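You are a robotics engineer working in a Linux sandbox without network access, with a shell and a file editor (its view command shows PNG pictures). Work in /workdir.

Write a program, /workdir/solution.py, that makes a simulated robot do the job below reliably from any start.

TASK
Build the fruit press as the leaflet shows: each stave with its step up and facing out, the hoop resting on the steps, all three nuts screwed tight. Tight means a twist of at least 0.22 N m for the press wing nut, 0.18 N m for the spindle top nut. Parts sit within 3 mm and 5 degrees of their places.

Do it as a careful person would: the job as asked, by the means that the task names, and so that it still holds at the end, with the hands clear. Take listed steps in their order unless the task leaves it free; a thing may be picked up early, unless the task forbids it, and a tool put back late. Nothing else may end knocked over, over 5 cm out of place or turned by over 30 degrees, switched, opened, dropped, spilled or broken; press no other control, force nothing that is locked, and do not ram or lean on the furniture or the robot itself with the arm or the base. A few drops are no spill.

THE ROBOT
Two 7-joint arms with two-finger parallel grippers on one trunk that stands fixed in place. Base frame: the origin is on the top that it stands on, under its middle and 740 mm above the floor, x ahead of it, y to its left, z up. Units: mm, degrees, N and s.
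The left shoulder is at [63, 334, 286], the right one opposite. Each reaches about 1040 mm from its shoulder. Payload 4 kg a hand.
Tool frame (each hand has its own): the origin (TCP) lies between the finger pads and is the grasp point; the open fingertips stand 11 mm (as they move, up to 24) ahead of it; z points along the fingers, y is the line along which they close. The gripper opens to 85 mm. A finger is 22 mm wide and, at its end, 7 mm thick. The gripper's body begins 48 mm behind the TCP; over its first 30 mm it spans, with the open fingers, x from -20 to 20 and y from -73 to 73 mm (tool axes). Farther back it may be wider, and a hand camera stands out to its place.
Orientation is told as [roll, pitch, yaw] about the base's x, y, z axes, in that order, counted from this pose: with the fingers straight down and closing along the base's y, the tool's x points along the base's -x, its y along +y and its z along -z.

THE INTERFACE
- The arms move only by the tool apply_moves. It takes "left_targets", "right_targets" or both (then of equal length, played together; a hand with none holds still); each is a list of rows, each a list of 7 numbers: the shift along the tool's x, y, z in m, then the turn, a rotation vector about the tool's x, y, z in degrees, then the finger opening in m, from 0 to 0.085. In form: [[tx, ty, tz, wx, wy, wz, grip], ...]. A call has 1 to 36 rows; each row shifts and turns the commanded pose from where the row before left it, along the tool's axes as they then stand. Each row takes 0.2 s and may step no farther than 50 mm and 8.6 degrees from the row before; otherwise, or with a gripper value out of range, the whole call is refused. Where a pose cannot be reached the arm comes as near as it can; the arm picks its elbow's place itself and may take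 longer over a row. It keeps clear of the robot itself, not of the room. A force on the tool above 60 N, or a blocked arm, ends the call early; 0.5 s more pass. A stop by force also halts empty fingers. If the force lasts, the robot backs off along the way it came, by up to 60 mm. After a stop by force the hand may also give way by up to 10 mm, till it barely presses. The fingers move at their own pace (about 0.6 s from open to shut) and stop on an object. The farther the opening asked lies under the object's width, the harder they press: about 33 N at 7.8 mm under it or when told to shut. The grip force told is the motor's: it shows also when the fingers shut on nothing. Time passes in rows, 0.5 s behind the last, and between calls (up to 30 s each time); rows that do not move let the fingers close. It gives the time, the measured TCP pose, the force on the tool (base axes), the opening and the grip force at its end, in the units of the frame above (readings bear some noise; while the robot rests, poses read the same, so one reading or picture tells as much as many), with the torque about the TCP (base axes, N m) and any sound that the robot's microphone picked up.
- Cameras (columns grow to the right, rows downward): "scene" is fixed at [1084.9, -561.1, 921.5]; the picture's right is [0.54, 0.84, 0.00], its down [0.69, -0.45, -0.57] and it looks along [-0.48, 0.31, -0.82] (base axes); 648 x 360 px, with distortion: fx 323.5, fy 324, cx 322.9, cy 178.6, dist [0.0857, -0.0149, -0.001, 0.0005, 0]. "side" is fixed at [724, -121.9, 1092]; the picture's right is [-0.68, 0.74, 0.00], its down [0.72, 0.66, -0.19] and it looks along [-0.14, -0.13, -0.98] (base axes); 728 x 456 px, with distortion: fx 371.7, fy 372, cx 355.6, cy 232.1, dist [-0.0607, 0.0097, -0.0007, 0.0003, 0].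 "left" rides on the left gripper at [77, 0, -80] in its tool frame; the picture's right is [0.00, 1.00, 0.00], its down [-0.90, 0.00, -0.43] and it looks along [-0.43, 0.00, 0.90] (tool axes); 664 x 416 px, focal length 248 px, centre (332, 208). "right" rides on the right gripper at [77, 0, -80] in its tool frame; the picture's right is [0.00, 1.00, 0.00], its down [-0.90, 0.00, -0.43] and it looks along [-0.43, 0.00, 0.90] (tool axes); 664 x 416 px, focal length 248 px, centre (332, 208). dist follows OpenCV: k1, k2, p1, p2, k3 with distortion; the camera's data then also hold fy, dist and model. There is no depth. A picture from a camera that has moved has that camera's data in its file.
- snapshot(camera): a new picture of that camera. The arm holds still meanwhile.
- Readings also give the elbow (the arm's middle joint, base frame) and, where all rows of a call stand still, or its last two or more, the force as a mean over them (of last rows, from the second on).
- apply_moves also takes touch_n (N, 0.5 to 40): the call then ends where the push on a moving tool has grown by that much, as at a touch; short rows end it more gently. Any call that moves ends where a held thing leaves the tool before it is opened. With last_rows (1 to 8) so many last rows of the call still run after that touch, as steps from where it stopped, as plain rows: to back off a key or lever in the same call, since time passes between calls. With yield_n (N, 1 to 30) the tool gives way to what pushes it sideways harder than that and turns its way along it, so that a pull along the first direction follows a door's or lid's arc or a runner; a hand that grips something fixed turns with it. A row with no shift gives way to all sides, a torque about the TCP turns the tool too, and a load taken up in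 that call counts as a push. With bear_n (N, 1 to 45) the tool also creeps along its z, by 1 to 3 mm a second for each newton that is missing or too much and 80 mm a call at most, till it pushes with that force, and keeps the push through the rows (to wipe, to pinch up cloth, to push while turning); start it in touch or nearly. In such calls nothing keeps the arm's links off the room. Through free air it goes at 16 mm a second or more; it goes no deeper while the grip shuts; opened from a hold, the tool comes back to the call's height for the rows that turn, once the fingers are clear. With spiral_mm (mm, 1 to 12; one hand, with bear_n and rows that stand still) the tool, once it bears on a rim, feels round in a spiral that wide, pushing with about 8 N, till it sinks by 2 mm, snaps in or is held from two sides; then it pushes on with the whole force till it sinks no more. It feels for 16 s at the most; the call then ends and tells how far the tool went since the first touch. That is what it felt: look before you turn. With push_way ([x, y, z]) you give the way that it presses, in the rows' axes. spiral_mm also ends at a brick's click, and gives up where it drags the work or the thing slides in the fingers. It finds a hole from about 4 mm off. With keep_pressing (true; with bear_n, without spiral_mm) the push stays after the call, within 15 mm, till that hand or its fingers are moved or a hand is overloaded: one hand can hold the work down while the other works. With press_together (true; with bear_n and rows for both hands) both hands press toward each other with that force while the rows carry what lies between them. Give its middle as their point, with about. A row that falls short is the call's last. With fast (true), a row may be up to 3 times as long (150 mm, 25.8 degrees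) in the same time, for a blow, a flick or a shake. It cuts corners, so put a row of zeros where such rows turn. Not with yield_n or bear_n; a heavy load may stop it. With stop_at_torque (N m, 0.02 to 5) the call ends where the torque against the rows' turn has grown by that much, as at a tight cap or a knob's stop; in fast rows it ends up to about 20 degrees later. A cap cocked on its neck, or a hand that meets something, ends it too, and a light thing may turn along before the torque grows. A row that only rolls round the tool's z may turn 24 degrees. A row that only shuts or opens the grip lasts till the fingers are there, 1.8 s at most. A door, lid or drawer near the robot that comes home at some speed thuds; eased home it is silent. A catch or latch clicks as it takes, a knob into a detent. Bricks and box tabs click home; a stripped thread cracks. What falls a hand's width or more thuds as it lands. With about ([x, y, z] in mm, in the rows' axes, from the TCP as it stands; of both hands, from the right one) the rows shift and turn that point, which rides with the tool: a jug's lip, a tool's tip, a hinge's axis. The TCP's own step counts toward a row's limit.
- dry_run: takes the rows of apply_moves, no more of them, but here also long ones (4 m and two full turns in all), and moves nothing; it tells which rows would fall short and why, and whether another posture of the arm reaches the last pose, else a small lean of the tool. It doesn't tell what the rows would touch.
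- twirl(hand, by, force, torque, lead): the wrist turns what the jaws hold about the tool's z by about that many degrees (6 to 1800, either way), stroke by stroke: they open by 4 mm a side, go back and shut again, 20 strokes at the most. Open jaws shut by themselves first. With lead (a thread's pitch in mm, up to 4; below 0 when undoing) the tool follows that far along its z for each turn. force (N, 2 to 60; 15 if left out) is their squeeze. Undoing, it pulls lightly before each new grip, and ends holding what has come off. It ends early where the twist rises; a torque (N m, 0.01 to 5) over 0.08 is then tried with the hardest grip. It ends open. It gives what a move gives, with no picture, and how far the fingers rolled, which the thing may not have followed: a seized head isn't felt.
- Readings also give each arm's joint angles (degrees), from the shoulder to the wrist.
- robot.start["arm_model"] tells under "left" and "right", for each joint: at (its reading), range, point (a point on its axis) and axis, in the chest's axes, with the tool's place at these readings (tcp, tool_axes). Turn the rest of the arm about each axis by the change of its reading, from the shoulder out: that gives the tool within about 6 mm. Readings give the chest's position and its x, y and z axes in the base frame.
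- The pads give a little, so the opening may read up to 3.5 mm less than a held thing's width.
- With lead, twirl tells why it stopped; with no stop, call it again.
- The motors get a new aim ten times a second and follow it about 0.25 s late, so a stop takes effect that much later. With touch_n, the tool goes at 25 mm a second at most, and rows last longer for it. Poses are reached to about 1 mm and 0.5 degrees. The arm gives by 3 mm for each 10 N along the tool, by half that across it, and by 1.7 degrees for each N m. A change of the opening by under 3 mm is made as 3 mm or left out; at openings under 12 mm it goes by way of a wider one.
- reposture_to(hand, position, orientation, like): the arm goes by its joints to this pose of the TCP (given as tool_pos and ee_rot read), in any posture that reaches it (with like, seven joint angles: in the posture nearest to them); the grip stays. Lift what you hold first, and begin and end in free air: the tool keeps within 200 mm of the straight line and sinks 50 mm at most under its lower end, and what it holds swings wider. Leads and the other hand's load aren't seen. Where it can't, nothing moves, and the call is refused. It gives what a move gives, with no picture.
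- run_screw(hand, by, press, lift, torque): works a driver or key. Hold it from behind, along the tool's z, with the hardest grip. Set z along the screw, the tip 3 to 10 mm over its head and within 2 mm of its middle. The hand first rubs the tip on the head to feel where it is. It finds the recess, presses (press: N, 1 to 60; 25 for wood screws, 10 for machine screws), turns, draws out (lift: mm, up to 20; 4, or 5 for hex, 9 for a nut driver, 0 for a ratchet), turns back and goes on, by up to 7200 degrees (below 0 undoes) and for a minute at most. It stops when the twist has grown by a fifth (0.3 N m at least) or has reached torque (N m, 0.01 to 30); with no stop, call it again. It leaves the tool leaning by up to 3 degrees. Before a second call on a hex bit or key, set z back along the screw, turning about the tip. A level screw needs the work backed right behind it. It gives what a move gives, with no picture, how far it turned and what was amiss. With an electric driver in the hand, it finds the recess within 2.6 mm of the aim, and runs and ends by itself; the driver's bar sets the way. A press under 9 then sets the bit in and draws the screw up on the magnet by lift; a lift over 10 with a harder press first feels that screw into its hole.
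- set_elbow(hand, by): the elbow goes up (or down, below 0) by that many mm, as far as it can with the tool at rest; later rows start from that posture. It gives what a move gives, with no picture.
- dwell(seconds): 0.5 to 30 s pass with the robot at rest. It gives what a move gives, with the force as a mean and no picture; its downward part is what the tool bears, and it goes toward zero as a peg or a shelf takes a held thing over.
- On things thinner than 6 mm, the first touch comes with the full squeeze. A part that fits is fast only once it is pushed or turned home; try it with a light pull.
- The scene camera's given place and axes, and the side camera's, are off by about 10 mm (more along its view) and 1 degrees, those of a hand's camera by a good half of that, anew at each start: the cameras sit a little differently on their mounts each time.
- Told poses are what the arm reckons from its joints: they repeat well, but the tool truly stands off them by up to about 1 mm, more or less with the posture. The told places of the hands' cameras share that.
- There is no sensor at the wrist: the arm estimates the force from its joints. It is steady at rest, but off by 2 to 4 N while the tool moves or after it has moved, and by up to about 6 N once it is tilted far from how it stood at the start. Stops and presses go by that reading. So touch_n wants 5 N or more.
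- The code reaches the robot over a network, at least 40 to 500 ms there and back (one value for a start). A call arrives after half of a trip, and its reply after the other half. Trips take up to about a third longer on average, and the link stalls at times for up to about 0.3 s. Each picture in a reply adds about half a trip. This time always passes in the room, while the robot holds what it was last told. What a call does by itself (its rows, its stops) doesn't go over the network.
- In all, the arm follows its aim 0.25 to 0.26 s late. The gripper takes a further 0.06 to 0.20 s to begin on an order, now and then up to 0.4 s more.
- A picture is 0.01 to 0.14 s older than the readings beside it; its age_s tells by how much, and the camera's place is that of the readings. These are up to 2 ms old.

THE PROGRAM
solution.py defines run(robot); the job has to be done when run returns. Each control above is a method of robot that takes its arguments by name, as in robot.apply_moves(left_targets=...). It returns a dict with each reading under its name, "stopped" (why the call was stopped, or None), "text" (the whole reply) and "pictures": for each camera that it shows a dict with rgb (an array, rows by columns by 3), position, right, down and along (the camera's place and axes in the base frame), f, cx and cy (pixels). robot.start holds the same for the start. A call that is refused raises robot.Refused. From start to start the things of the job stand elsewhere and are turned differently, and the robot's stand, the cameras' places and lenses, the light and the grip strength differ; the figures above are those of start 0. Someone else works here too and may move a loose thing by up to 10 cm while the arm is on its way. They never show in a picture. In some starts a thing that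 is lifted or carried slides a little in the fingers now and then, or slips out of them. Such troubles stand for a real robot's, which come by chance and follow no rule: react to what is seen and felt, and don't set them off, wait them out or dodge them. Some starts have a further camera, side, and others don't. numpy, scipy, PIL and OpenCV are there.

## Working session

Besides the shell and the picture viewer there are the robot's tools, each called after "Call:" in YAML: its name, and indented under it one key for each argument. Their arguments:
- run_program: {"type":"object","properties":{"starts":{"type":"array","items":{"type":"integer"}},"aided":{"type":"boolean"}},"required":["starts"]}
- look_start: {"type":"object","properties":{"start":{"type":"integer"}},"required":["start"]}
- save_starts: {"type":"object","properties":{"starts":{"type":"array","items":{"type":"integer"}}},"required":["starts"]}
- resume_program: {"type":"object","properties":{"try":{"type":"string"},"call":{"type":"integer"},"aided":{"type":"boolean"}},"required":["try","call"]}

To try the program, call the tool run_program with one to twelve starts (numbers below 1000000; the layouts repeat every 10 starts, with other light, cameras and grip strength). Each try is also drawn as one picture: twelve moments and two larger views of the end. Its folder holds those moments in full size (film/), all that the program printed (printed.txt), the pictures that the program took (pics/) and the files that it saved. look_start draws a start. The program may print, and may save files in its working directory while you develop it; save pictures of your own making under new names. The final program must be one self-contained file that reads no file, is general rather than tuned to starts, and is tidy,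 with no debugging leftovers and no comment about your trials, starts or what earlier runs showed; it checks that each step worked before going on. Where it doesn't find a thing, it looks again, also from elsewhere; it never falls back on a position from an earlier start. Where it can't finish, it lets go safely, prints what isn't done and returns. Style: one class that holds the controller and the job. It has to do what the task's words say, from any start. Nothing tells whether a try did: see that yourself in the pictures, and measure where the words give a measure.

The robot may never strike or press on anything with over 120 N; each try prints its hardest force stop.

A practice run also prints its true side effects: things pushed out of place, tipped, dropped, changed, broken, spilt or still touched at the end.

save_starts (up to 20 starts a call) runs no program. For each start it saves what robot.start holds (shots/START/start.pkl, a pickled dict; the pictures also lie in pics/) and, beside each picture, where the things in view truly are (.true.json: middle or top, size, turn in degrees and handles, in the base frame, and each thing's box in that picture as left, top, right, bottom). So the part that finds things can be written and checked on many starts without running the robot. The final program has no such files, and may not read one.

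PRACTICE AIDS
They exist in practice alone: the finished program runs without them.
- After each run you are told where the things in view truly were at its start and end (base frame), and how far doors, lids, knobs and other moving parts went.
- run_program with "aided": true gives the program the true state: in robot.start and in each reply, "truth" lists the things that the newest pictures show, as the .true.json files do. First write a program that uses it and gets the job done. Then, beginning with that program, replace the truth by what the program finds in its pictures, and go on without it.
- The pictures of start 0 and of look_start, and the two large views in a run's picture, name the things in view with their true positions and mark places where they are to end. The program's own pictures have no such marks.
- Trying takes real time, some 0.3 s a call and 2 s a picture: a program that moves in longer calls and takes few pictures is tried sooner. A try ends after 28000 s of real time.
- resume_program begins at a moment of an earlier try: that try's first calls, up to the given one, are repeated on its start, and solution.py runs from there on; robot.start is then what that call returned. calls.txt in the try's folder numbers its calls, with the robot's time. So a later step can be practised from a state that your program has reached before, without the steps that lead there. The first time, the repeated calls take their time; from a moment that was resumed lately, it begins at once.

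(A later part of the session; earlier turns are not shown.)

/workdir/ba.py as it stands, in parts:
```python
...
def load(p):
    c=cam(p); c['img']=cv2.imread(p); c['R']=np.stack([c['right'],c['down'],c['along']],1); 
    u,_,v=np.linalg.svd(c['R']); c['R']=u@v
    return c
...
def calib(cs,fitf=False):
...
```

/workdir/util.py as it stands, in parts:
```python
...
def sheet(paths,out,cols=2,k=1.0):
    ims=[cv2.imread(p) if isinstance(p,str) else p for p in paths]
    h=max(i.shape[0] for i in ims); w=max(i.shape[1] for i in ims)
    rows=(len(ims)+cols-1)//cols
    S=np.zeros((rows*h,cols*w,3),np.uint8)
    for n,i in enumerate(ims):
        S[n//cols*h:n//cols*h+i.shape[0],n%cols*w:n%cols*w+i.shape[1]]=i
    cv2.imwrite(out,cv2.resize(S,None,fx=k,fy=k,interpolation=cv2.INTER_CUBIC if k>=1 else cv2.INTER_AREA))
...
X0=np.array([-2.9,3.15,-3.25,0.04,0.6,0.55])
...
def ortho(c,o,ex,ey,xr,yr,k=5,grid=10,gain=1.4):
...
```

View /workdir/v/a.png

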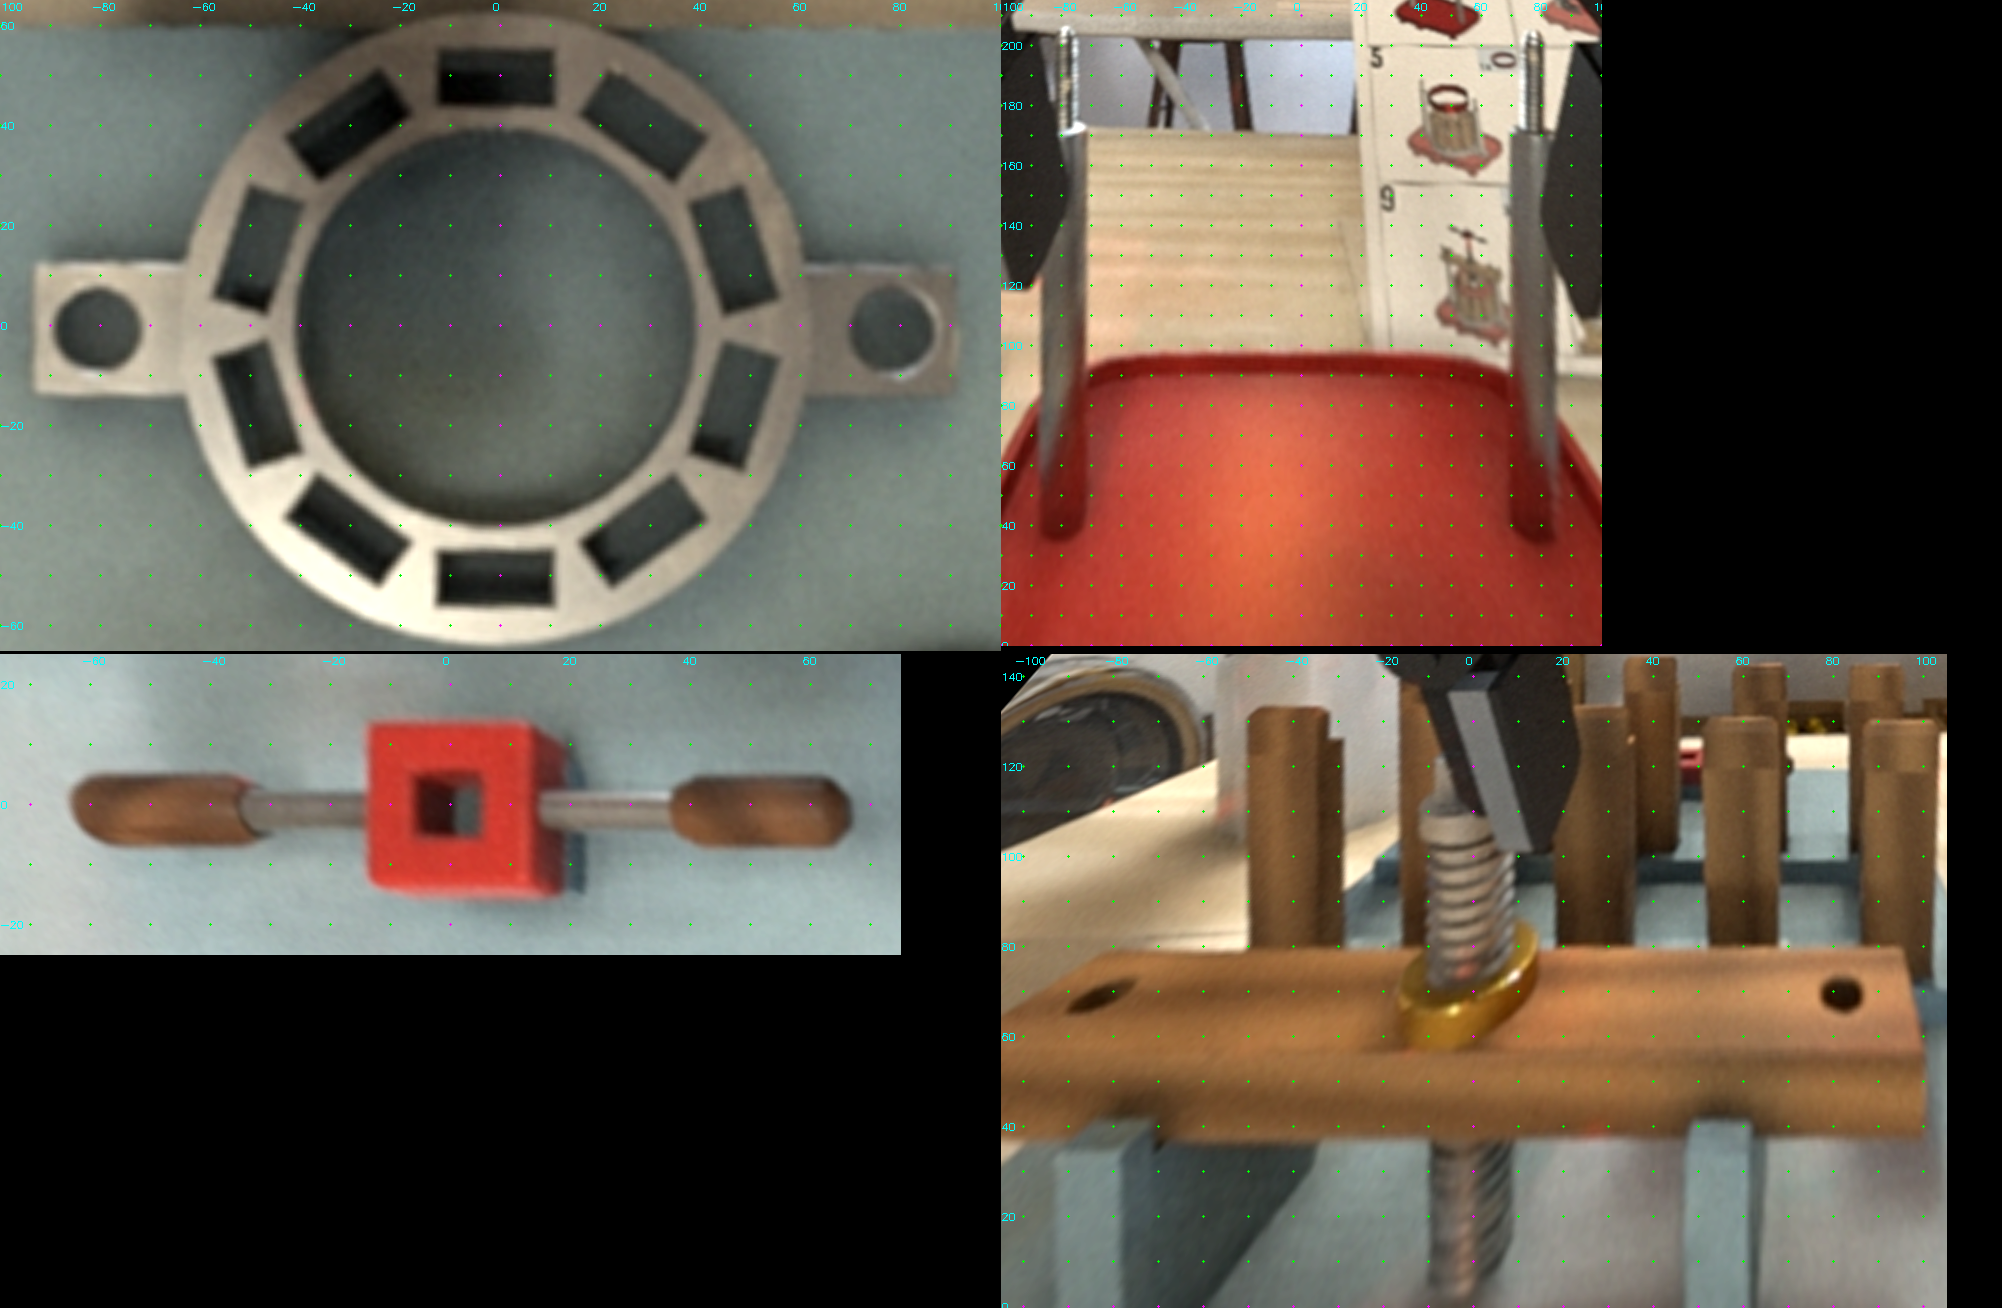

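```bash
cd /workdir; cat > base.py <<'E'
import numpy as np, cv2, time, os, pickle, json
from scipy.spatial.transform import Rotation as Rot
np.set_printoptions(precision=1,suppress=True,linewidth=160)
R0=np.diag([-1.,1.,-1.])
def rpy(r,p,y): return Rot.from_euler('xyz',[r,p,y],degrees=True).as_matrix()@R0
def ex(a): return np.array([np.cos(np.radians(a)),np.sin(np.radians(a)),0])
EZ=np.array([0,0,1.])
def tilt(az,t,yaw):
    """tool leaning by t so that it points toward azimuth az"""
    a=np.radians(az); return Rot.from_rotvec(np.array([np.sin(a),-np.cos(a),0])*t,degrees=True).as_matrix()@rpy(0,0,yaw)
def tip(g): return 11+np.sqrt(57.5**2-(37-(85.4-g)/2)**2)-44
class B:
    def __init__(s,robot):
        s.r=robot; s.last=robot.start; s.grip={h:min(85,robot.start[h+'_finger_gap']) for h in('left','right')}
        s.cmd={h:s.pose(h) for h in s.grip}; s.n=0
    def pose(s,h): return np.array(s.last[h+'_tool_pos'],float),rpy(*s.last[h+'_ee_rot'])
    def call(s,name,**k):
        r=getattr(s.r,name)(**k); s.n+=1
        if 'left_tool_pos' in r: s.last=r
        if r.get('stopped'): print('STOP',r['stopped'])
        extra=[l for l in r['text'].split('\n') if not l.startswith(('left_','right_','clock','chest')) and 'joints allow' not in l]
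        if extra and name!='snapshot': print('   >>',extra)
        return r
    def rows(s,h,ways,step=40,turn=8):
        p,R=s.cmd[h]; out=[]
        for (q,Q,g) in ways:
            q=p if q is None else np.array(q,float); Q=R if Q is None else Q
            if g is not None: s.grip[h]=g
            w=Rot.from_matrix(R.T@Q).as_rotvec(degrees=True)
            n=int(max(1,np.ceil(np.linalg.norm(q-p)/step),np.ceil(np.linalg.norm(w)/turn)))
            d=(q-p)/n; dR=Rot.from_rotvec(w/n,degrees=True).as_matrix()
            for i in range(n):
                out.append([*(R.T@d/1000),*(w/n),s.grip[h]/1000]); R=R@dR
            p=q
        s.cmd[h]=(p,R)
        return [[float(x) for x in r] for r in out]
    def go(s,h,p=None,R=None,g=None,step=40,turn=8,hold=0,**k):
        rows=s.rows(h,[(p,R,g)]+[(None,None,None)]*hold,step,turn)
        for i in range(0,len(rows),36):
            r=s.call('apply_moves',**{h+'_targets':rows[i:i+36]},**k)
            if r['stopped'] or 'out of reach' in r['text'] or 'bear_n' in k or 'yield_n' in k: s.cmd[h]=s.pose(h); break
        s.show(h,p)
        return r
    def by(s,h,d,**k): return s.go(h,s.cmd[h][0]+np.array(d,float),**k)
    def show(s,h,p=None):
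        r=s.last
        print(s.n,'t',r['clock'],h[0],'want',None if p is None else np.array(p,float),'at',r[h+'_tool_pos'],r[h+'_ee_rot'],'F',r[h+'_wrist_force'],'T',r[h+'_ft_torque'],'gap',r[h+'_finger_gap'],r[h+'_finger_force'],'J',np.round(r[h+'_joint angles']).astype(int))
    def snap(s,c,name=None):
        r=s.call('snapshot',camera=c); P=r['pictures'][c]
        if name:
            cv2.imwrite(name+'.png',P['rgb'][:,:,::-1])
            d={k:(v.tolist() if hasattr(v,'tolist') else v) for k,v in P.items() if k!='rgb'}
            d['state']={k:v for k,v in r.items() if k.startswith(('left_','right_','truth'))}
            json.dump(d,open(name+'.json','w'))
        return P
    def camat(s,h,c,R,**k):
        return s.go(h,np.array(c,float)-R@np.array([77,0,-80.]),R,**k)
E
cat > solution.py <<'E'
import sys; sys.path.insert(0,'/workdir')
from base import *
def run(robot):
    b=B(robot); h='right'; L='left'
    for i,(p,R) in enumerate([([400,150,300],rpy(0,0,0)),([500,150,300],rpy(0,0,-60)),([450,100,280],tilt(-90,25,-120)),([450,50,250],tilt(0,25,-170)),([350,50,250],tilt(-45,20,-90))]):
        b.go(L,p,R); b.snap(L,f'l{i}')
    b.go(L,[400,200,300],rpy(0,0,-90))
    b.go(h,[450,-400,300],rpy(0,0,90))
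    b.go(h,[369,-257,200],rpy(0,0,180),g=30); b.snap(h,'g30')
    for d in [[0,0,0],[.3,0,0],[.3,0,0],[.3,0,0],[0,.5,0],[0,.5,0],[0,-.5,0],[0,-.5,0],[-.9,0,0],[0,0,-.5],[0,0,-.5]]: b.by(h,d)
    b.by(h,[0,0,0],hold=3)
    b.go(h,[369,-257,116],step=20); b.snap(h,'s0')
    b.go(h,g=0); b.snap(h,'s1')
    b.go(h,[369,-257,260],step=10); b.snap(h,'s2')
    b.go(h,[400,-150,330]); 
    # left camera looks along -y at the stave's face
    Rl=tilt(-90,60,-90)
    b.camat(L,[400,120,330],Rl);b.snap(L,'h0')
    b.camat(L,[400,60,280],Rl);b.snap(L,'h1')
    b.go(h,R=rpy(0,0,90)); b.snap(L,'h2')
    b.camat(L,[400,150,380],Rl);b.snap(L,'h3')
    Rl=tilt(-90,35,-90)
    b.camat(L,[400,60,230],Rl)
    b.go(h,[400,-120,380])
    Rl=tilt(-90,90,-90)
    b.camat(L,[400,100,250],Rl)
    b.camat(L,[400,-40,300],Rl) if False else None
    b.snap(L,'h4')
E
```

```text
(no output)
```

Call:
run_program:
  starts: [0]

```text
start 0: the program ran to its end; ended at 67 s after 45 calls; force stops 0; side effects: ironing board is still touched; fp stave4 is still touched; picture: runs/004_start0/film.png
truly, at the start (base frame, mm): fruit press base middle [559.0, -186.0, 102.0], turned 5.0 degrees; slotted foot ring middle [828.0, -163.0, 17.0], turned 3.0 degrees; oak press stave middle [161.0, -260.0, 59.0], turned 0.0 degrees; oak press stave middle [213.0, -260.0, 59.0], turned 0.0 degrees; oak press stave middle [265.0, -260.0, 59.0], turned 0.0 degrees; oak press stave middle [317.0, -260.0, 59.0], turned 0.0 degrees; oak press stave middle [369.0, -260.0, 59.0], turned 0.0 degrees; oak press stave middle [161.0, -190.0, 59.0], turned 0.0 degrees; oak press stave middle [213.0, -190.0, 59.0], turned 0.0 degrees; oak press stave middle [265.0, -190.0, 59.0], turned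 0.0 degrees; oak press stave middle [317.0, -190.0, 59.0], turned 0.0 degrees; oak press stave middle [369.0, -190.0, 59.0], turned 0.0 degrees; press basket hoop middle [776.0, -316.0, 21.0], turned 3.0 degrees; pressing plunger middle [931.0, -268.0, 54.0], turned 3.0 degrees; press beam with spindle middle [265.0, -118.0, 75.0], turned 0.0 degrees; press turning bar middle [265.0, -335.0, 24.0], turned 0.0 degrees
truly, at the end (base frame, mm): fruit press base middle [559.0, -186.0, 102.0], turned 5.0 degrees; slotted foot ring middle [828.0, -163.0, 17.0], turned 3.0 degrees; oak press stave middle [161.0, -260.0, 59.0], turned 0.0 degrees; oak press stave middle [213.0, -260.0, 59.0], turned 0.0 degrees; oak press stave middle [265.0, -260.0, 59.0], turned 0.0 degrees; oak press stave middle [317.0, -260.0, 59.0], turned 0.0 degrees; oak press stave middle [400.0, -119.0, 323.0], turned -90.0 degrees; oak press stave middle [161.0, -190.0, 59.0], turned 0.0 degrees; oak press stave middle [213.0, -190.0, 59.0], turned 0.0 degrees; oak press stave middle [265.0, -190.0, 59.0], turned 0.0 degrees; oak press stave middle [317.0, -190.0, 59.0], turned 0.0 degrees; oak press stave middle [369.0, -190.0, 59.0], turned 0.0 degrees; press basket hoop middle [776.0, -316.0, 21.0], turned 3.0 degrees; pressing plunger middle [931.0, -268.0, 54.0], turned 3.0 degrees; press beam with spindle middle [265.0, -118.0, 75.0], turned 0.0 degrees; press turning bar middle [265.0, -335.0, 24.0], turned 0.0 degrees
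0.2, -0.16, 0.13] gap 30.5 0.1 J [  3  10 -12 118   3  52 -16]
26 t 37.8 r want [ 369. -257.  199.] at [369.3, -257.0, 198.4] [0.1, 0.0, 179.9] F [-1.2, -0.6, 0.2] T [0.2, -0.19, 0.12] gap 30.5 0.0 J [  3  10 -12 118   3  52 -16]
27 t 39.7 r want [ 369. -257.  116.] at [369.7, -256.7, 115.2] [0.1, -0.1, 180.0] F [-1.4, 1.3, -0.4] T [-0.07, -0.21, 0.09] gap 30.5 0.1 J [  5  20 -10 126   6  35 -20]
29 t 41.9 r want None at [369.6, -256.8, 115.6] [0.2, 0.0, 179.9] F [-1.4, 0.9, -0.4] T [-0.11, -0.21, 0.09] gap 12.4 32.9 J [  5  20 -10 126   6  35 -20]
31 t 46.6 r want [ 369. -257.  260.] at [369.4, -257.0, 260.1] [0.1, 0.0, 179.9] F [-1.3, -0.8, -0.9] T [0.23, -0.15, -0.04] gap 11.9 32.9 J [  3   5 -11 111   1  64 -15]
33 t 49.1 r want [ 400. -150.  330.] at [400.2, -149.0, 329.8] [0.1, 0.0, 179.9] F [-0.8, -0.6, -0.6] T [0.0, -0.17, 0.01] gap 11.9 32.7 J [ 14  11 -17  90   4  79 -32]
34 t 51.7 l want [400.   12.2 356.7] at [400.6, 11.1, 357.0] [0.0, -59.8, -89.7] F [2.3, 1.9, -3.2] T [-0.41, 0.91, -0.4] gap 85.3 0.1 J [ -19   92 -142  113   78   78  170]
36 t 53.7 l want [400.  -47.8 306.7] at [400.4, -48.7, 306.6] [-0.2, -60.0, -89.6] F [0.9, -0.1, -1.9] T [-0.01, 0.82, -0.2] gap 85.3 0.0 J [ -13   96 -134  115   89   74  167]
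38 t 57.7 r want None at [400.1, -149.8, 329.5] [-0.2, 0.2, 90.0] F [-0.5, 0.4, -0.5] T [-0.07, -0.17, 0.16] gap 11.9 33.0 J [  24   11   -5   90    1   79 -119]
40 t 60.1 l want [400.   42.2 406.7] at [400.4, 41.9, 406.6] [0.1, -59.9, -90.1] F [1.5, -0.1, -2.9] T [-0.19, 0.68, -0.3] gap 85.3 0.0 J [ -21   87 -147  108   72   82  172]
42 t 62.9 l want [400.  -49.  208.6] at [400.6, -49.3, 208.0] [0.2, -35.0, -90.3] F [1.3, 0.9, -2.0] T [-0.18, 0.63, -0.23] gap 85.3 0.1 J [  -6   88 -121  108   86   85  166]
43 t 64.4 r want [ 400. -120.  380.] at [400.3, -119.5, 380.0] [-0.1, 0.2, 90.2] F [0.1, -1.8, 0.1] T [0.22, -0.13, -0.01] gap 11.9 32.7 J [  27   12   -6   80    2   88 -123]
STOP stopped in row 5 (left hand): the arm was blocked (upper arm on something outside); the commanded pose is now the measured one
   >> ['the left upper arm leant on something, up to 63 N', 'hardest press of base, trunk or arm so far: 63 N', 'stops so far: 1', 'stopped in row 5 (left hand): the arm was blocked (upper arm on something outside); the commanded pose is now the measured one']
44 t 66.3 l want [400.  20. 327.] at [395.4, -17.4, 281.8] [5.8, -63.3, -95.7] F [3.3, 0.1, -2.3] T [-0.15, 0.89, -0.4] gap 85.3 0.0 J [ -19  102 -134  122   90   71  172]
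```

```bash
cd /workdir; d=runs/004_start0; head -22 $d/printed.txt | cut -c1-190; python3 -c "
from util import *
d='runs/004_start0/'
sheet([d+f'{i}.png' for i in ['s0','s2','h0','h1','h2','h3']],'v/a.png',2,1.3)
"
```

```text
1 t 2.5 l want [400. 150. 300.] at [400.3, 149.7, 300.0] [0.0, 0.0, 0.0] F [-0.6, -1.8, -0.6] T [0.04, 0.06, -0.12] gap 85.3 0.1 J [ 26  12  -2  95   0  74 152]
3 t 6.1 l want [500. 150. 300.] at [500.9, 150.3, 300.4] [-0.1, -0.1, -59.8] F [0.1, 0.1, -1.1] T [-0.25, 0.08, 0.01] gap 85.3 0.1 J [-16  52 -92  76  53 100 175]
   >> ['left hand out of reach, approached as far as the arm can: row 4 (row 4: joint 6, 7 at its end (1 is at the shoulder); short by 7.0 mm and 7.0 degrees)']
5 t 9.2 l want [450. 100. 280.] at [481.4, 132.6, 293.3] [1.4, -8.7, -79.9] F [-0.3, -1.0, -1.6] T [0.08, 0.17, -0.02] gap 85.3 0.0 J [ -12   74 -127   87   75  117  175]
   >> ['left hand out of reach, approached as far as the arm can: row 1 (row 1: joint 6, 7 at its end (1 is at the shoulder); short by 7.0 mm and 7.0 degrees)']
7 t 11.0 l want [450.  50. 250.] at [480.9, 131.7, 293.0] [1.9, -8.7, -80.3] F [-0.3, -0.5, -2.1] T [-0.19, 0.06, -0.02] gap 85.3 0.1 J [ -12   74 -126   87   75  117  175]
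9 t 13.7 l want [350.  50. 250.] at [349.2, 50.6, 249.8] [14.3, -13.9, -91.8] F [1.0, -1.2, -1.9] T [0.15, 0.35, -0.14] gap 85.3 0.1 J [  -8   63 -118  116   72   94  154]
   >> ['left hand out of reach, approached as far as the arm can: row 5 (row 5: joint 6, 7 at its end (1 is at the shoulder); short by 9.0 mm and 1.0 degrees)']
11 t 16.3 l want [400. 200. 300.] at [396.3, 193.1, 296.4] [0.7, -0.9, -90.0] F [-1.0, -0.4, -0.4] T [-0.08, -0.06, -0.13] gap 85.3 0.1 J [ -19   67 -126   99   59  117  175]
12 t 19.5 r want [ 450. -400.  300.] at [449.8, -399.7, 299.3] [-0.1, 0.2, 90.2] F [-0.6, -0.4, -0.2] T [0.03, -0.18, 0.18] gap 85.3 0.1 J [ -4  13   8  94  -2  74 -78]
13 t 22.8 r want [ 369. -257.  200.] at [369.2, -256.8, 199.3] [0.2, 0.0, -179.9] F [-1.9, -0.6, 0.6] T [0.18, -0.34, 0.08] gap 30.5 0.1 J [  3  10 -12 118   3  52 -16]
15 t 24.6 r want [ 369. -257.  200.] at [369.4, -256.7, 199.7] [0.1, 0.0, 179.9] F [-1.9, -0.7, 0.6] T [0.2, -0.37, 0.1] gap 30.5 0.1 J [  3  10 -12 118   3  52 -16]
16 t 25.7 r want [ 369.3 -257.   200. ] at [369.4, -256.7, 199.7] [0.1, 0.0, 179.9] F [-1.7, -0.6, 0.5] T [0.2, -0.33, 0.09] gap 30.5 0.0 J [  3  10 -12 118   3  52 -16]
17 t 26.8 r want [ 369.6 -257.   200. ] at [370.2, -257.3, 199.7] [0.1, 0.0, 179.9] F [-2.4, -0.5, 0.3] T [0.14, -0.39, 0.07] gap 30.5 0.1 J [  3  10 -12 118   3  52 -16]
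18 t 28.0 r want [ 369.9 -257.   200. ] at [370.1, -257.2, 199.7] [0.1, 0.0, 179.9] F [-2.6, -0.2, 0.3] T [0.12, -0.42, 0.07] gap 30.5 0.2 J [  3  10 -12 118   3  52 -16]
19 t 29.1 r want [ 369.9 -256.5  200. ] at [370.6, -256.2, 199.8] [0.1, 0.0, 179.9] F [-2.1, -0.8, 0.3] T [0.17, -0.37, 0.09] gap 30.5 0.1 J [  3  10 -12 118   3  52 -16]
20 t 30.2 r want [ 369.9 -256.   200. ] at [370.6, -256.3, 199.8] [0.1, 0.0, 179.9] F [-2.2, -1.0, 0.1] T [0.21, -0.37, 0.09] gap 30.5 0.0 J [  3  10 -12 118   3  52 -16]
21 t 31.4 r want [ 369.9 -256.5  200. ] at [370.6, -256.3, 199.8] [0.1, 0.0, 179.9] F [-2.3, -1.0, 0.2] T [0.2, -0.39, 0.08] gap 30.5 0.0 J [  3  10 -12 118   3  52 -16]
22 t 32.5 r want [ 369.9 -257.   200. ] at [370.1, -257.3, 199.2] [0.1, 0.0, 179.9] F [-1.9, -0.5, -0.1] T [0.19, -0.31, 0.09] gap 30.5 0.1 J [  3  10 -12 118   3  52 -16]
23 t 33.7 r want [ 369. -257.  200.] at [369.1, -256.7, 199.5] [0.1, 0.0, 179.9] F [-1.1, -0.7, -0.2] T [0.25, -0.19, 0.07] gap 30.5 0.0 J [  3  10 -12 118   3  52 -16]
24 t 34.9 r want [ 369.  -257.   199.5] at [369.2, -256.8, 199.6] [0.1, 0.0, 179.9] F [-1.2, -0.6, -0.1] T [0.24, -0.21, 0.06] gap 30.5 0.0 J [  3  10 -12 118   3  52 -16]
25 t 36.0 r want [ 369. -257.  199.] at [369.3, -257.0, 198.3] [0.1, 0.0, 179.9] F [-1.0, -0.6, 0.3] T [0.2, -0.16, 0.13] gap 30.5 0.1 J [  3  10 -12 118   3  52 -16]
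```

View /workdir/v/a.png

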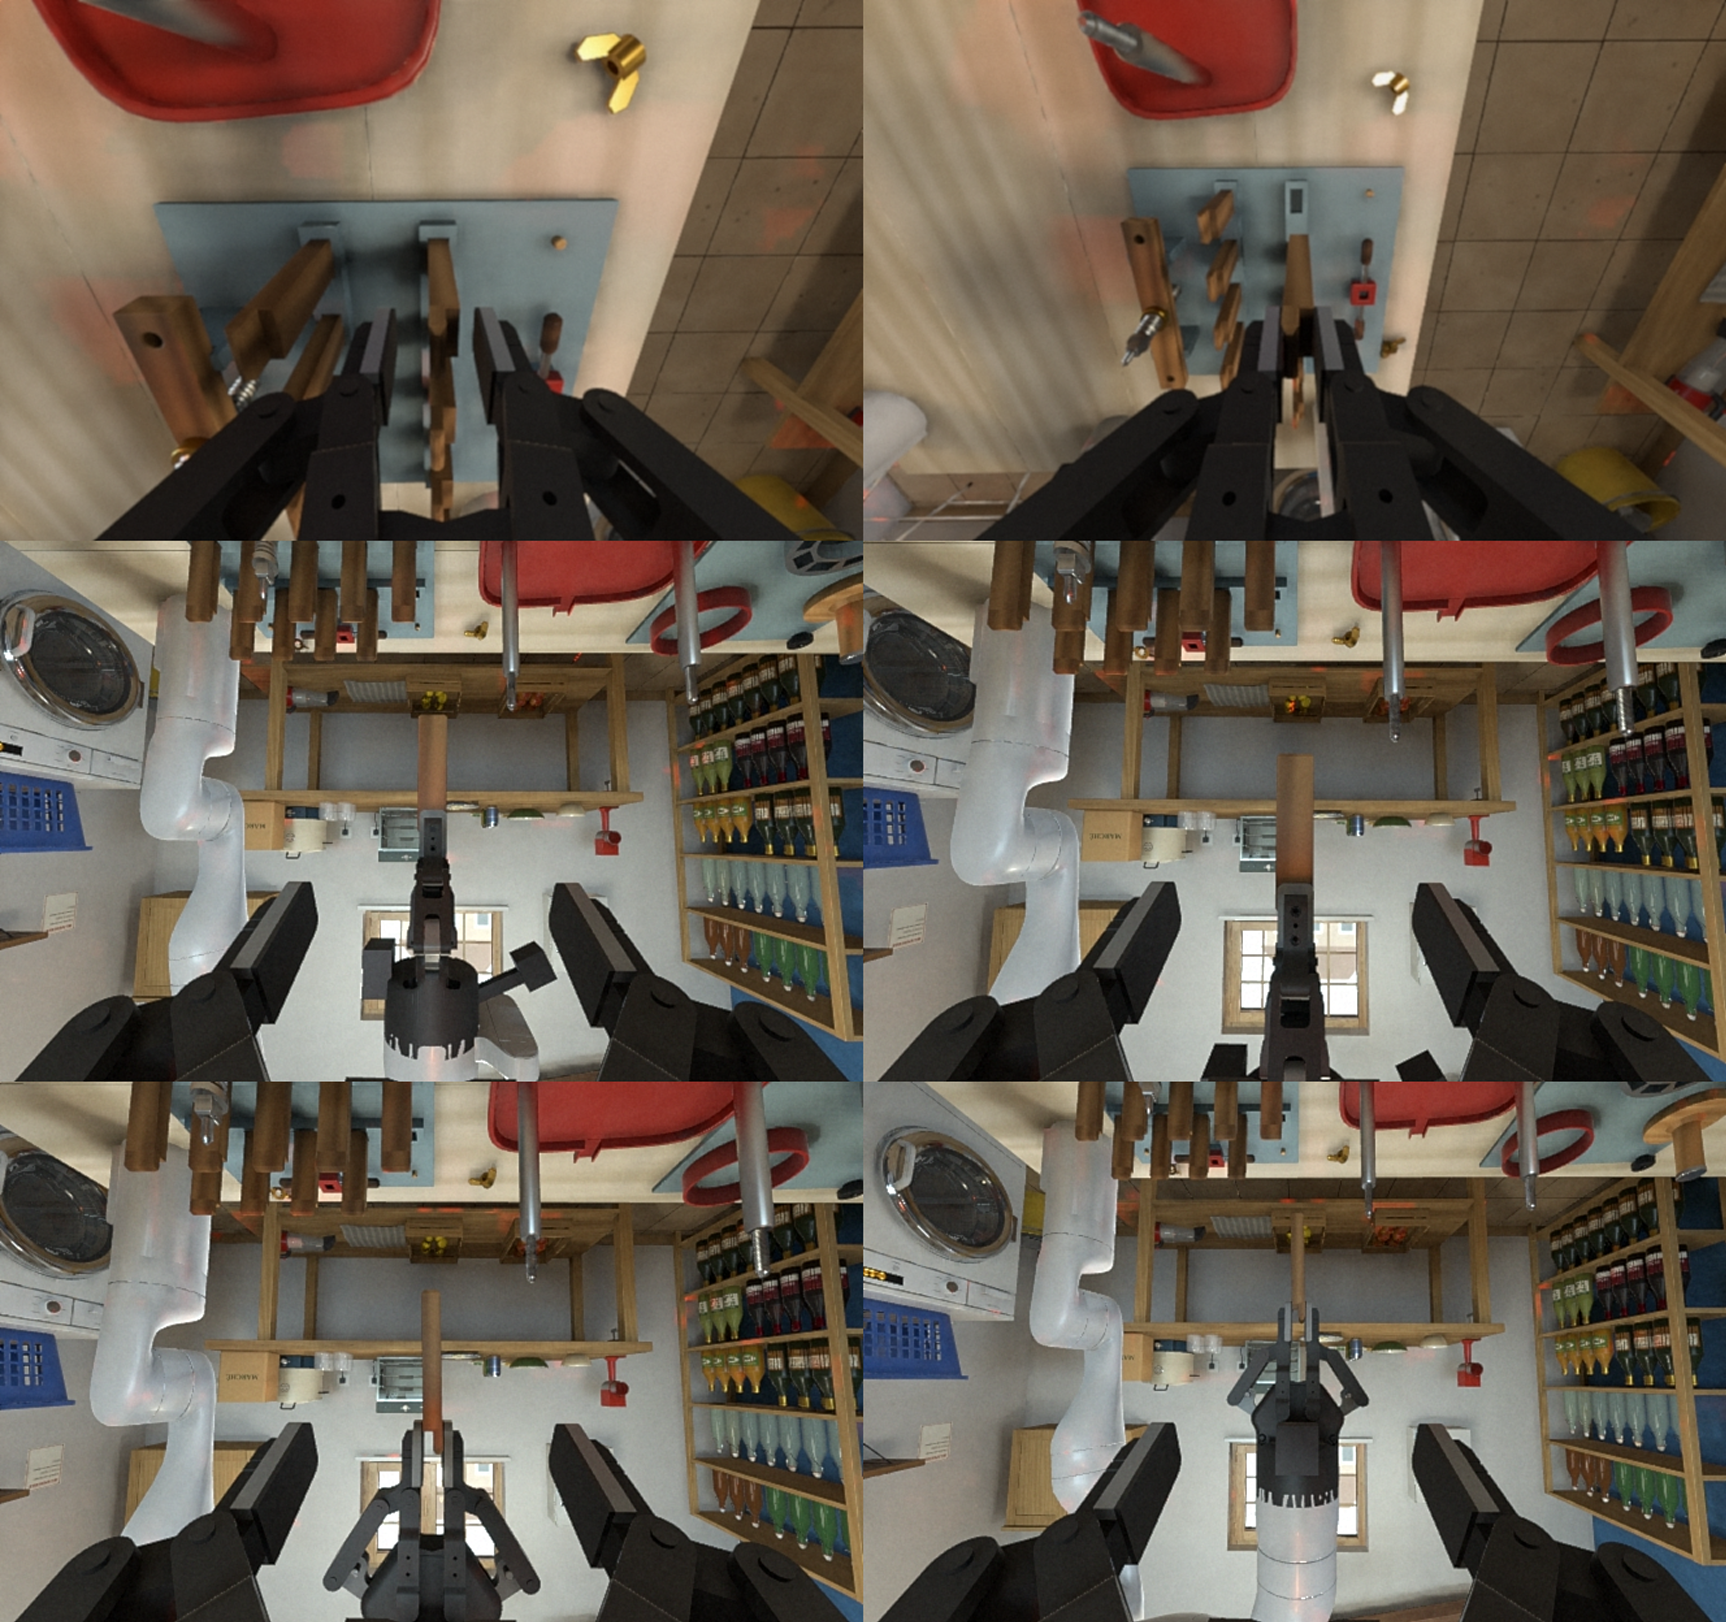

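```bash
cd /workdir; cat > t1.py <<'E'
import ba,glob,numpy as np
cs=[ba.load(p) for p in sorted(glob.glob('runs/004_start0/l?.png'))]
ba.calib(cs+[ba.load(p) for p in sorted(glob.glob('runs/004_start0/h?.png'))])
E
python3 t1.py | tail -1
```

```text
4443 3247 [2.1, -1.43, -1.29, 0.55, -0.64, -0.22, 0.0] 0.14122262301568403
```

```bash
cd /workdir; python3 -c "
from util import *
XL=np.array([2.1, -1.43, -1.29, 0.55, -0.64, -0.22])
L=lambda n:load(f'runs/004_start0/{n}.png',XL)
P=lambda c:c['state']['right_tool_pos']
c=L('h0');a=ortho(c,P(c),ex(0),EZ,(-70,120),(-110,190),3,gain=1.6)
c=L('h3');b=ortho(c,P(c),ex(0),EZ,(-80,80),(-110,190),3,gain=2)
c=L('h2');d=ortho(c,np.array(P(c))+[0,12,0],ex(0),EZ,(-30,30),(-112,16),7,gain=1.8)
c=L('h1');e=ortho(c,np.array(P(c))+[0,6,0],ex(0),EZ,(-30,30),(-112,16),7,gain=1.8)
cv2.imwrite('v/a.png',np.hstack([x[:897] for x in [a,b,d,e]]))
"
```

```text
Traceback (most recent call last):
  File "<string>", line 6, in <module>
    c=L('h0');a=ortho(c,P(c),ex(0),EZ,(-70,120),(-110,190),3,gain=1.6)
                        ~^^^
  File "<string>", line 5, in <lambda>
    P=lambda c:c['state']['right_tool_pos']
               ~~~~~~~~~~^^^^^^^^^^^^^^^^^^
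KeyError: 'right_tool_pos'
```

View /workdir/v/a.png

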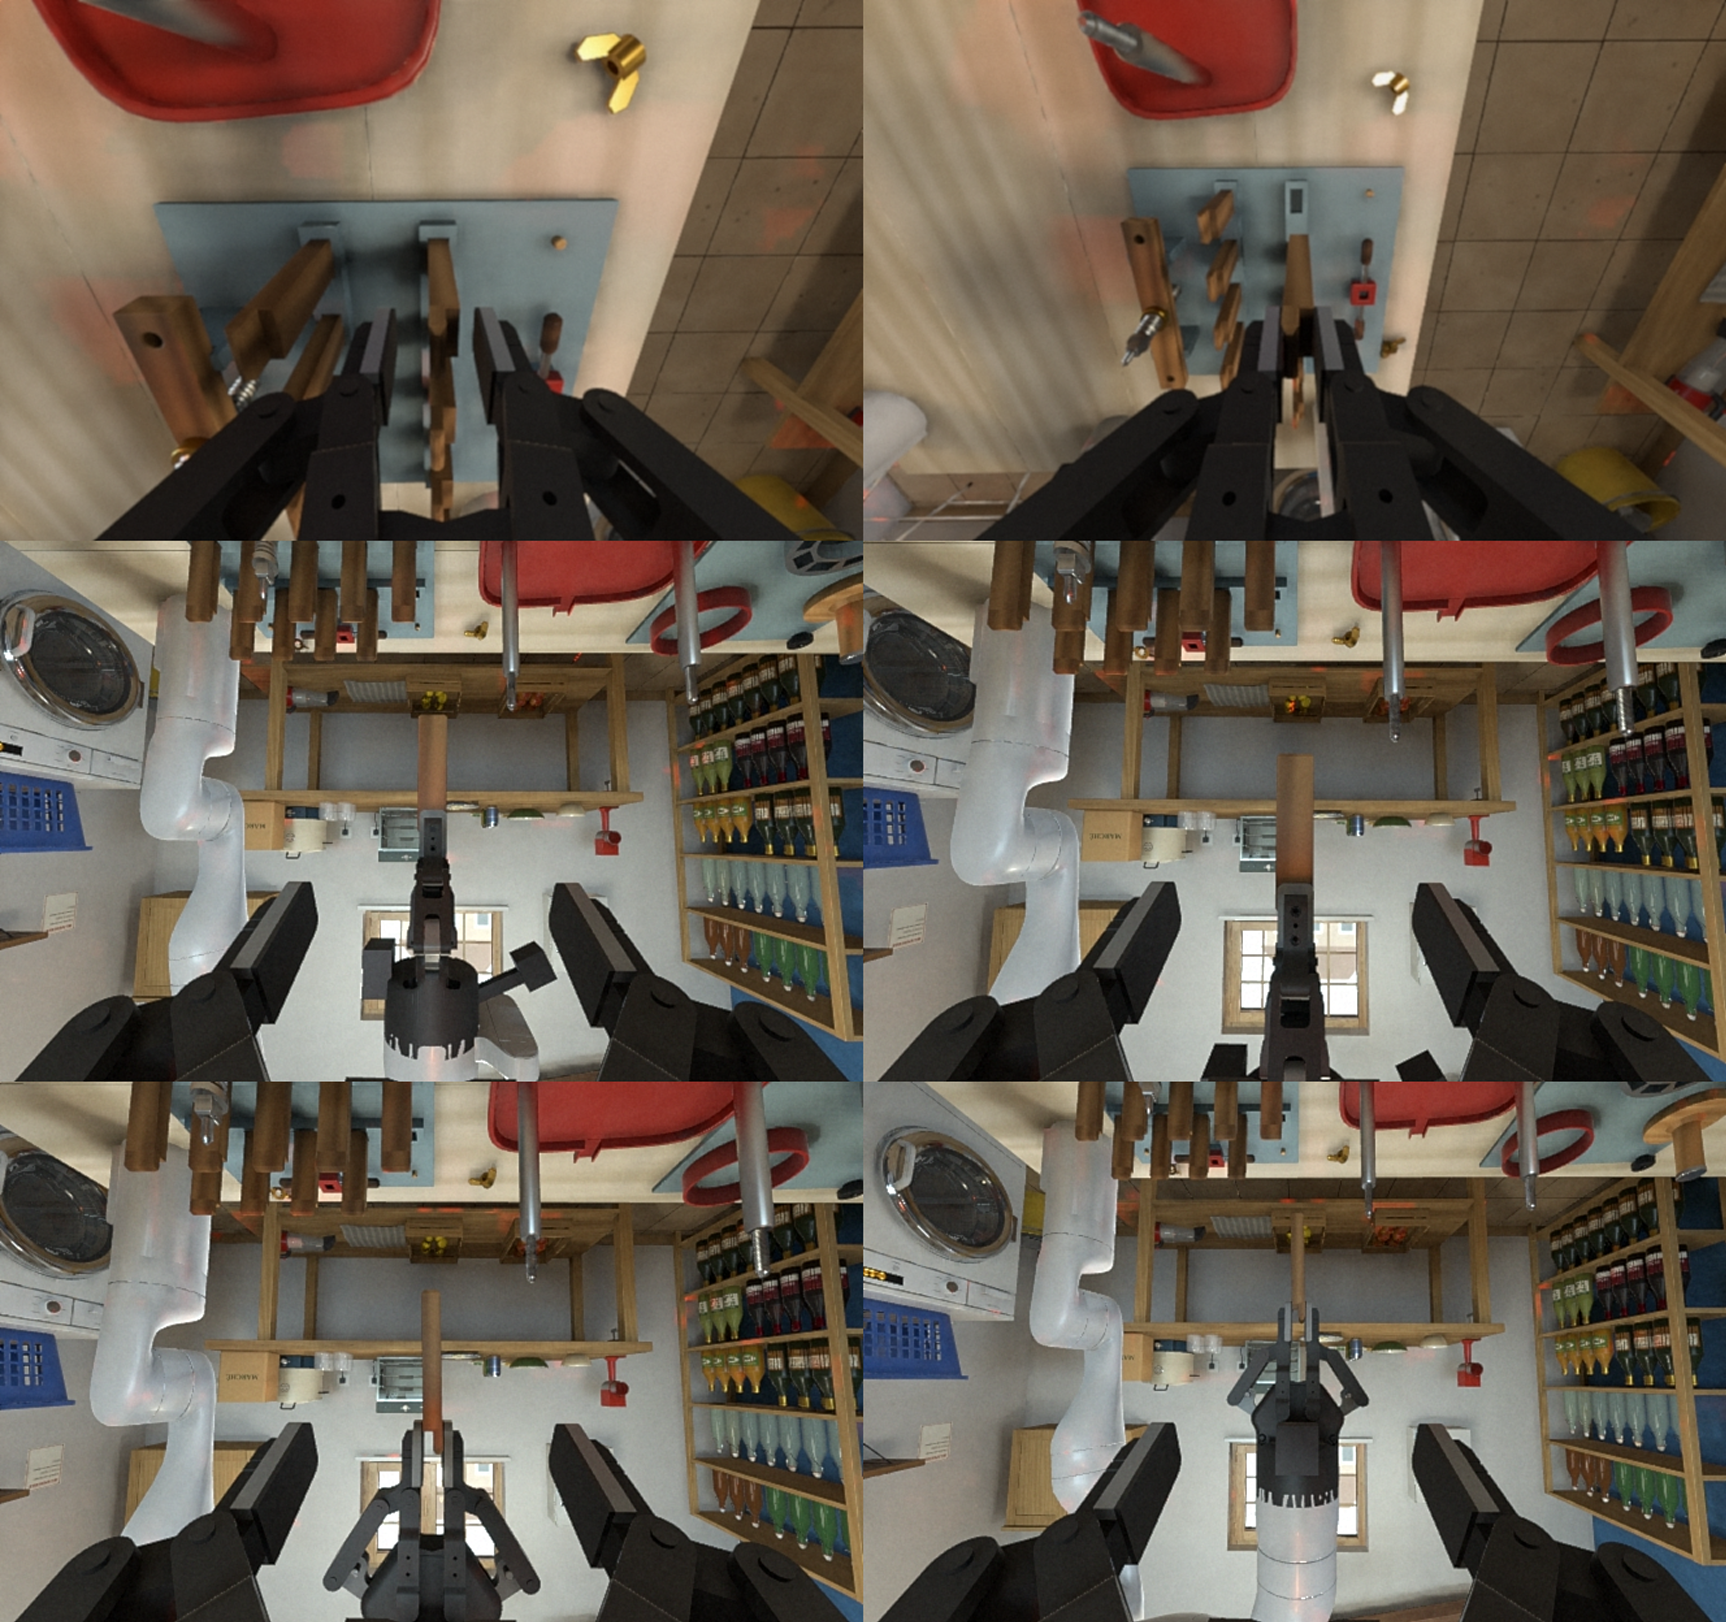

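```bash
cd /workdir; sed -i "s/for k,v in r.items() if k.startswith/for k,v in s.last.items() if k.startswith/" base.py; cat runs/004_start0/h0.json | cut -c1-600; echo; python3 -c "
from util import *
XL=np.array([2.1, -1.43, -1.29, 0.55, -0.64, -0.22])
L=lambda n:load(f'runs/004_start0/{n}.png',XL)
P=np.array([400.2,-149.3,329.7])
c=L('h0');a=ortho(c,P,ex(0),EZ,(-70,120),(-110,190),3,gain=1.6)
c=L('h3');b=ortho(c,P,ex(0),EZ,(-80,80),(-110,190),3,gain=2)
c=L('h2');d=ortho(c,P+[0,12,0],ex(0),EZ,(-30,30),(-112,16),7,gain=1.8)
c=L('h1');e=ortho(c,P+[0,6,0],ex(0),EZ,(-30,30),(-112,16),7,gain=1.8)
cv2.imwrite('v/a2.png',np.hstack([x[:897] for x in [a,b,d,e]]))
"
```

```text
{"position": [399.9, 119.3, 330.2], "right": [1.0, 0.0049, -0.0009], "down": [0.0013, -0.0799, 0.9969], "along": [0.0048, -0.9968, -0.0799], "f": 247.6, "cx": 332.0, "cy": 208.0, "age_s": 0.025, "state": {}}
```

View /workdir/v/a2.png

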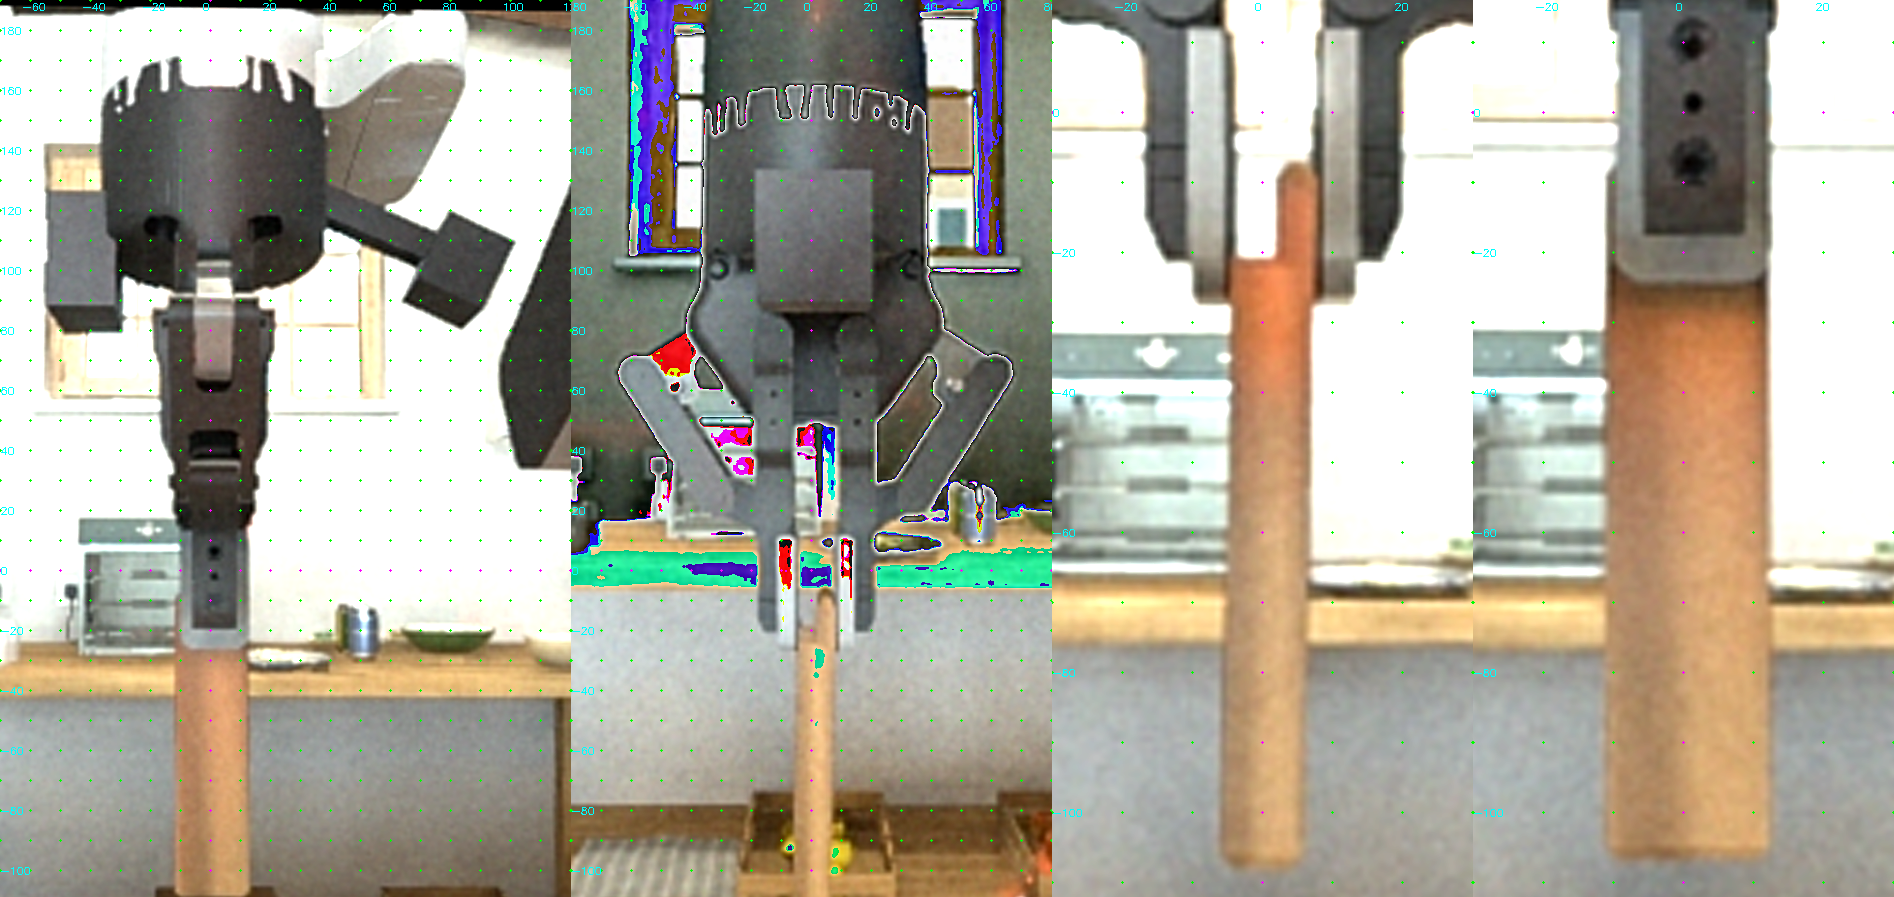

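```bash
cd /workdir
python3 -c "
from util import *
L=lambda i:load(f'runs/003_start0/r{i}.png')
o=np.array([559,-186,0])+ex(95)*10
a=ortho(L(17),o,ex(5),EZ,(-115,115),(0,215),3)
b=ortho(L(18),o+[0,0,40],ex(5),ex(95),(-120,120),(-110,95),3.2)
c=ortho(L(14),o+[0,0,40],ex(5),ex(95),(-120,120),(-110,95),3.2)
XL=np.array([2.1, -1.43, -1.29, 0.55, -0.64, -0.22])
d=ortho(load('runs/004_start0/h4.png',XL),o,ex(5),EZ,(-115,115),(0,215),3)
e=ortho(load('runs/004_start0/h1.png',XL),[265,-118,0],ex(0),EZ,(-50,50),(50,150),6)
f=ortho(L(7),[259,-99,0],ex(93),EZ,(-50,50),(50,150),6)
sheet([a,b,d,c,e,f],'v/a.png',3,.85)
"
```

```text
(no output)
```

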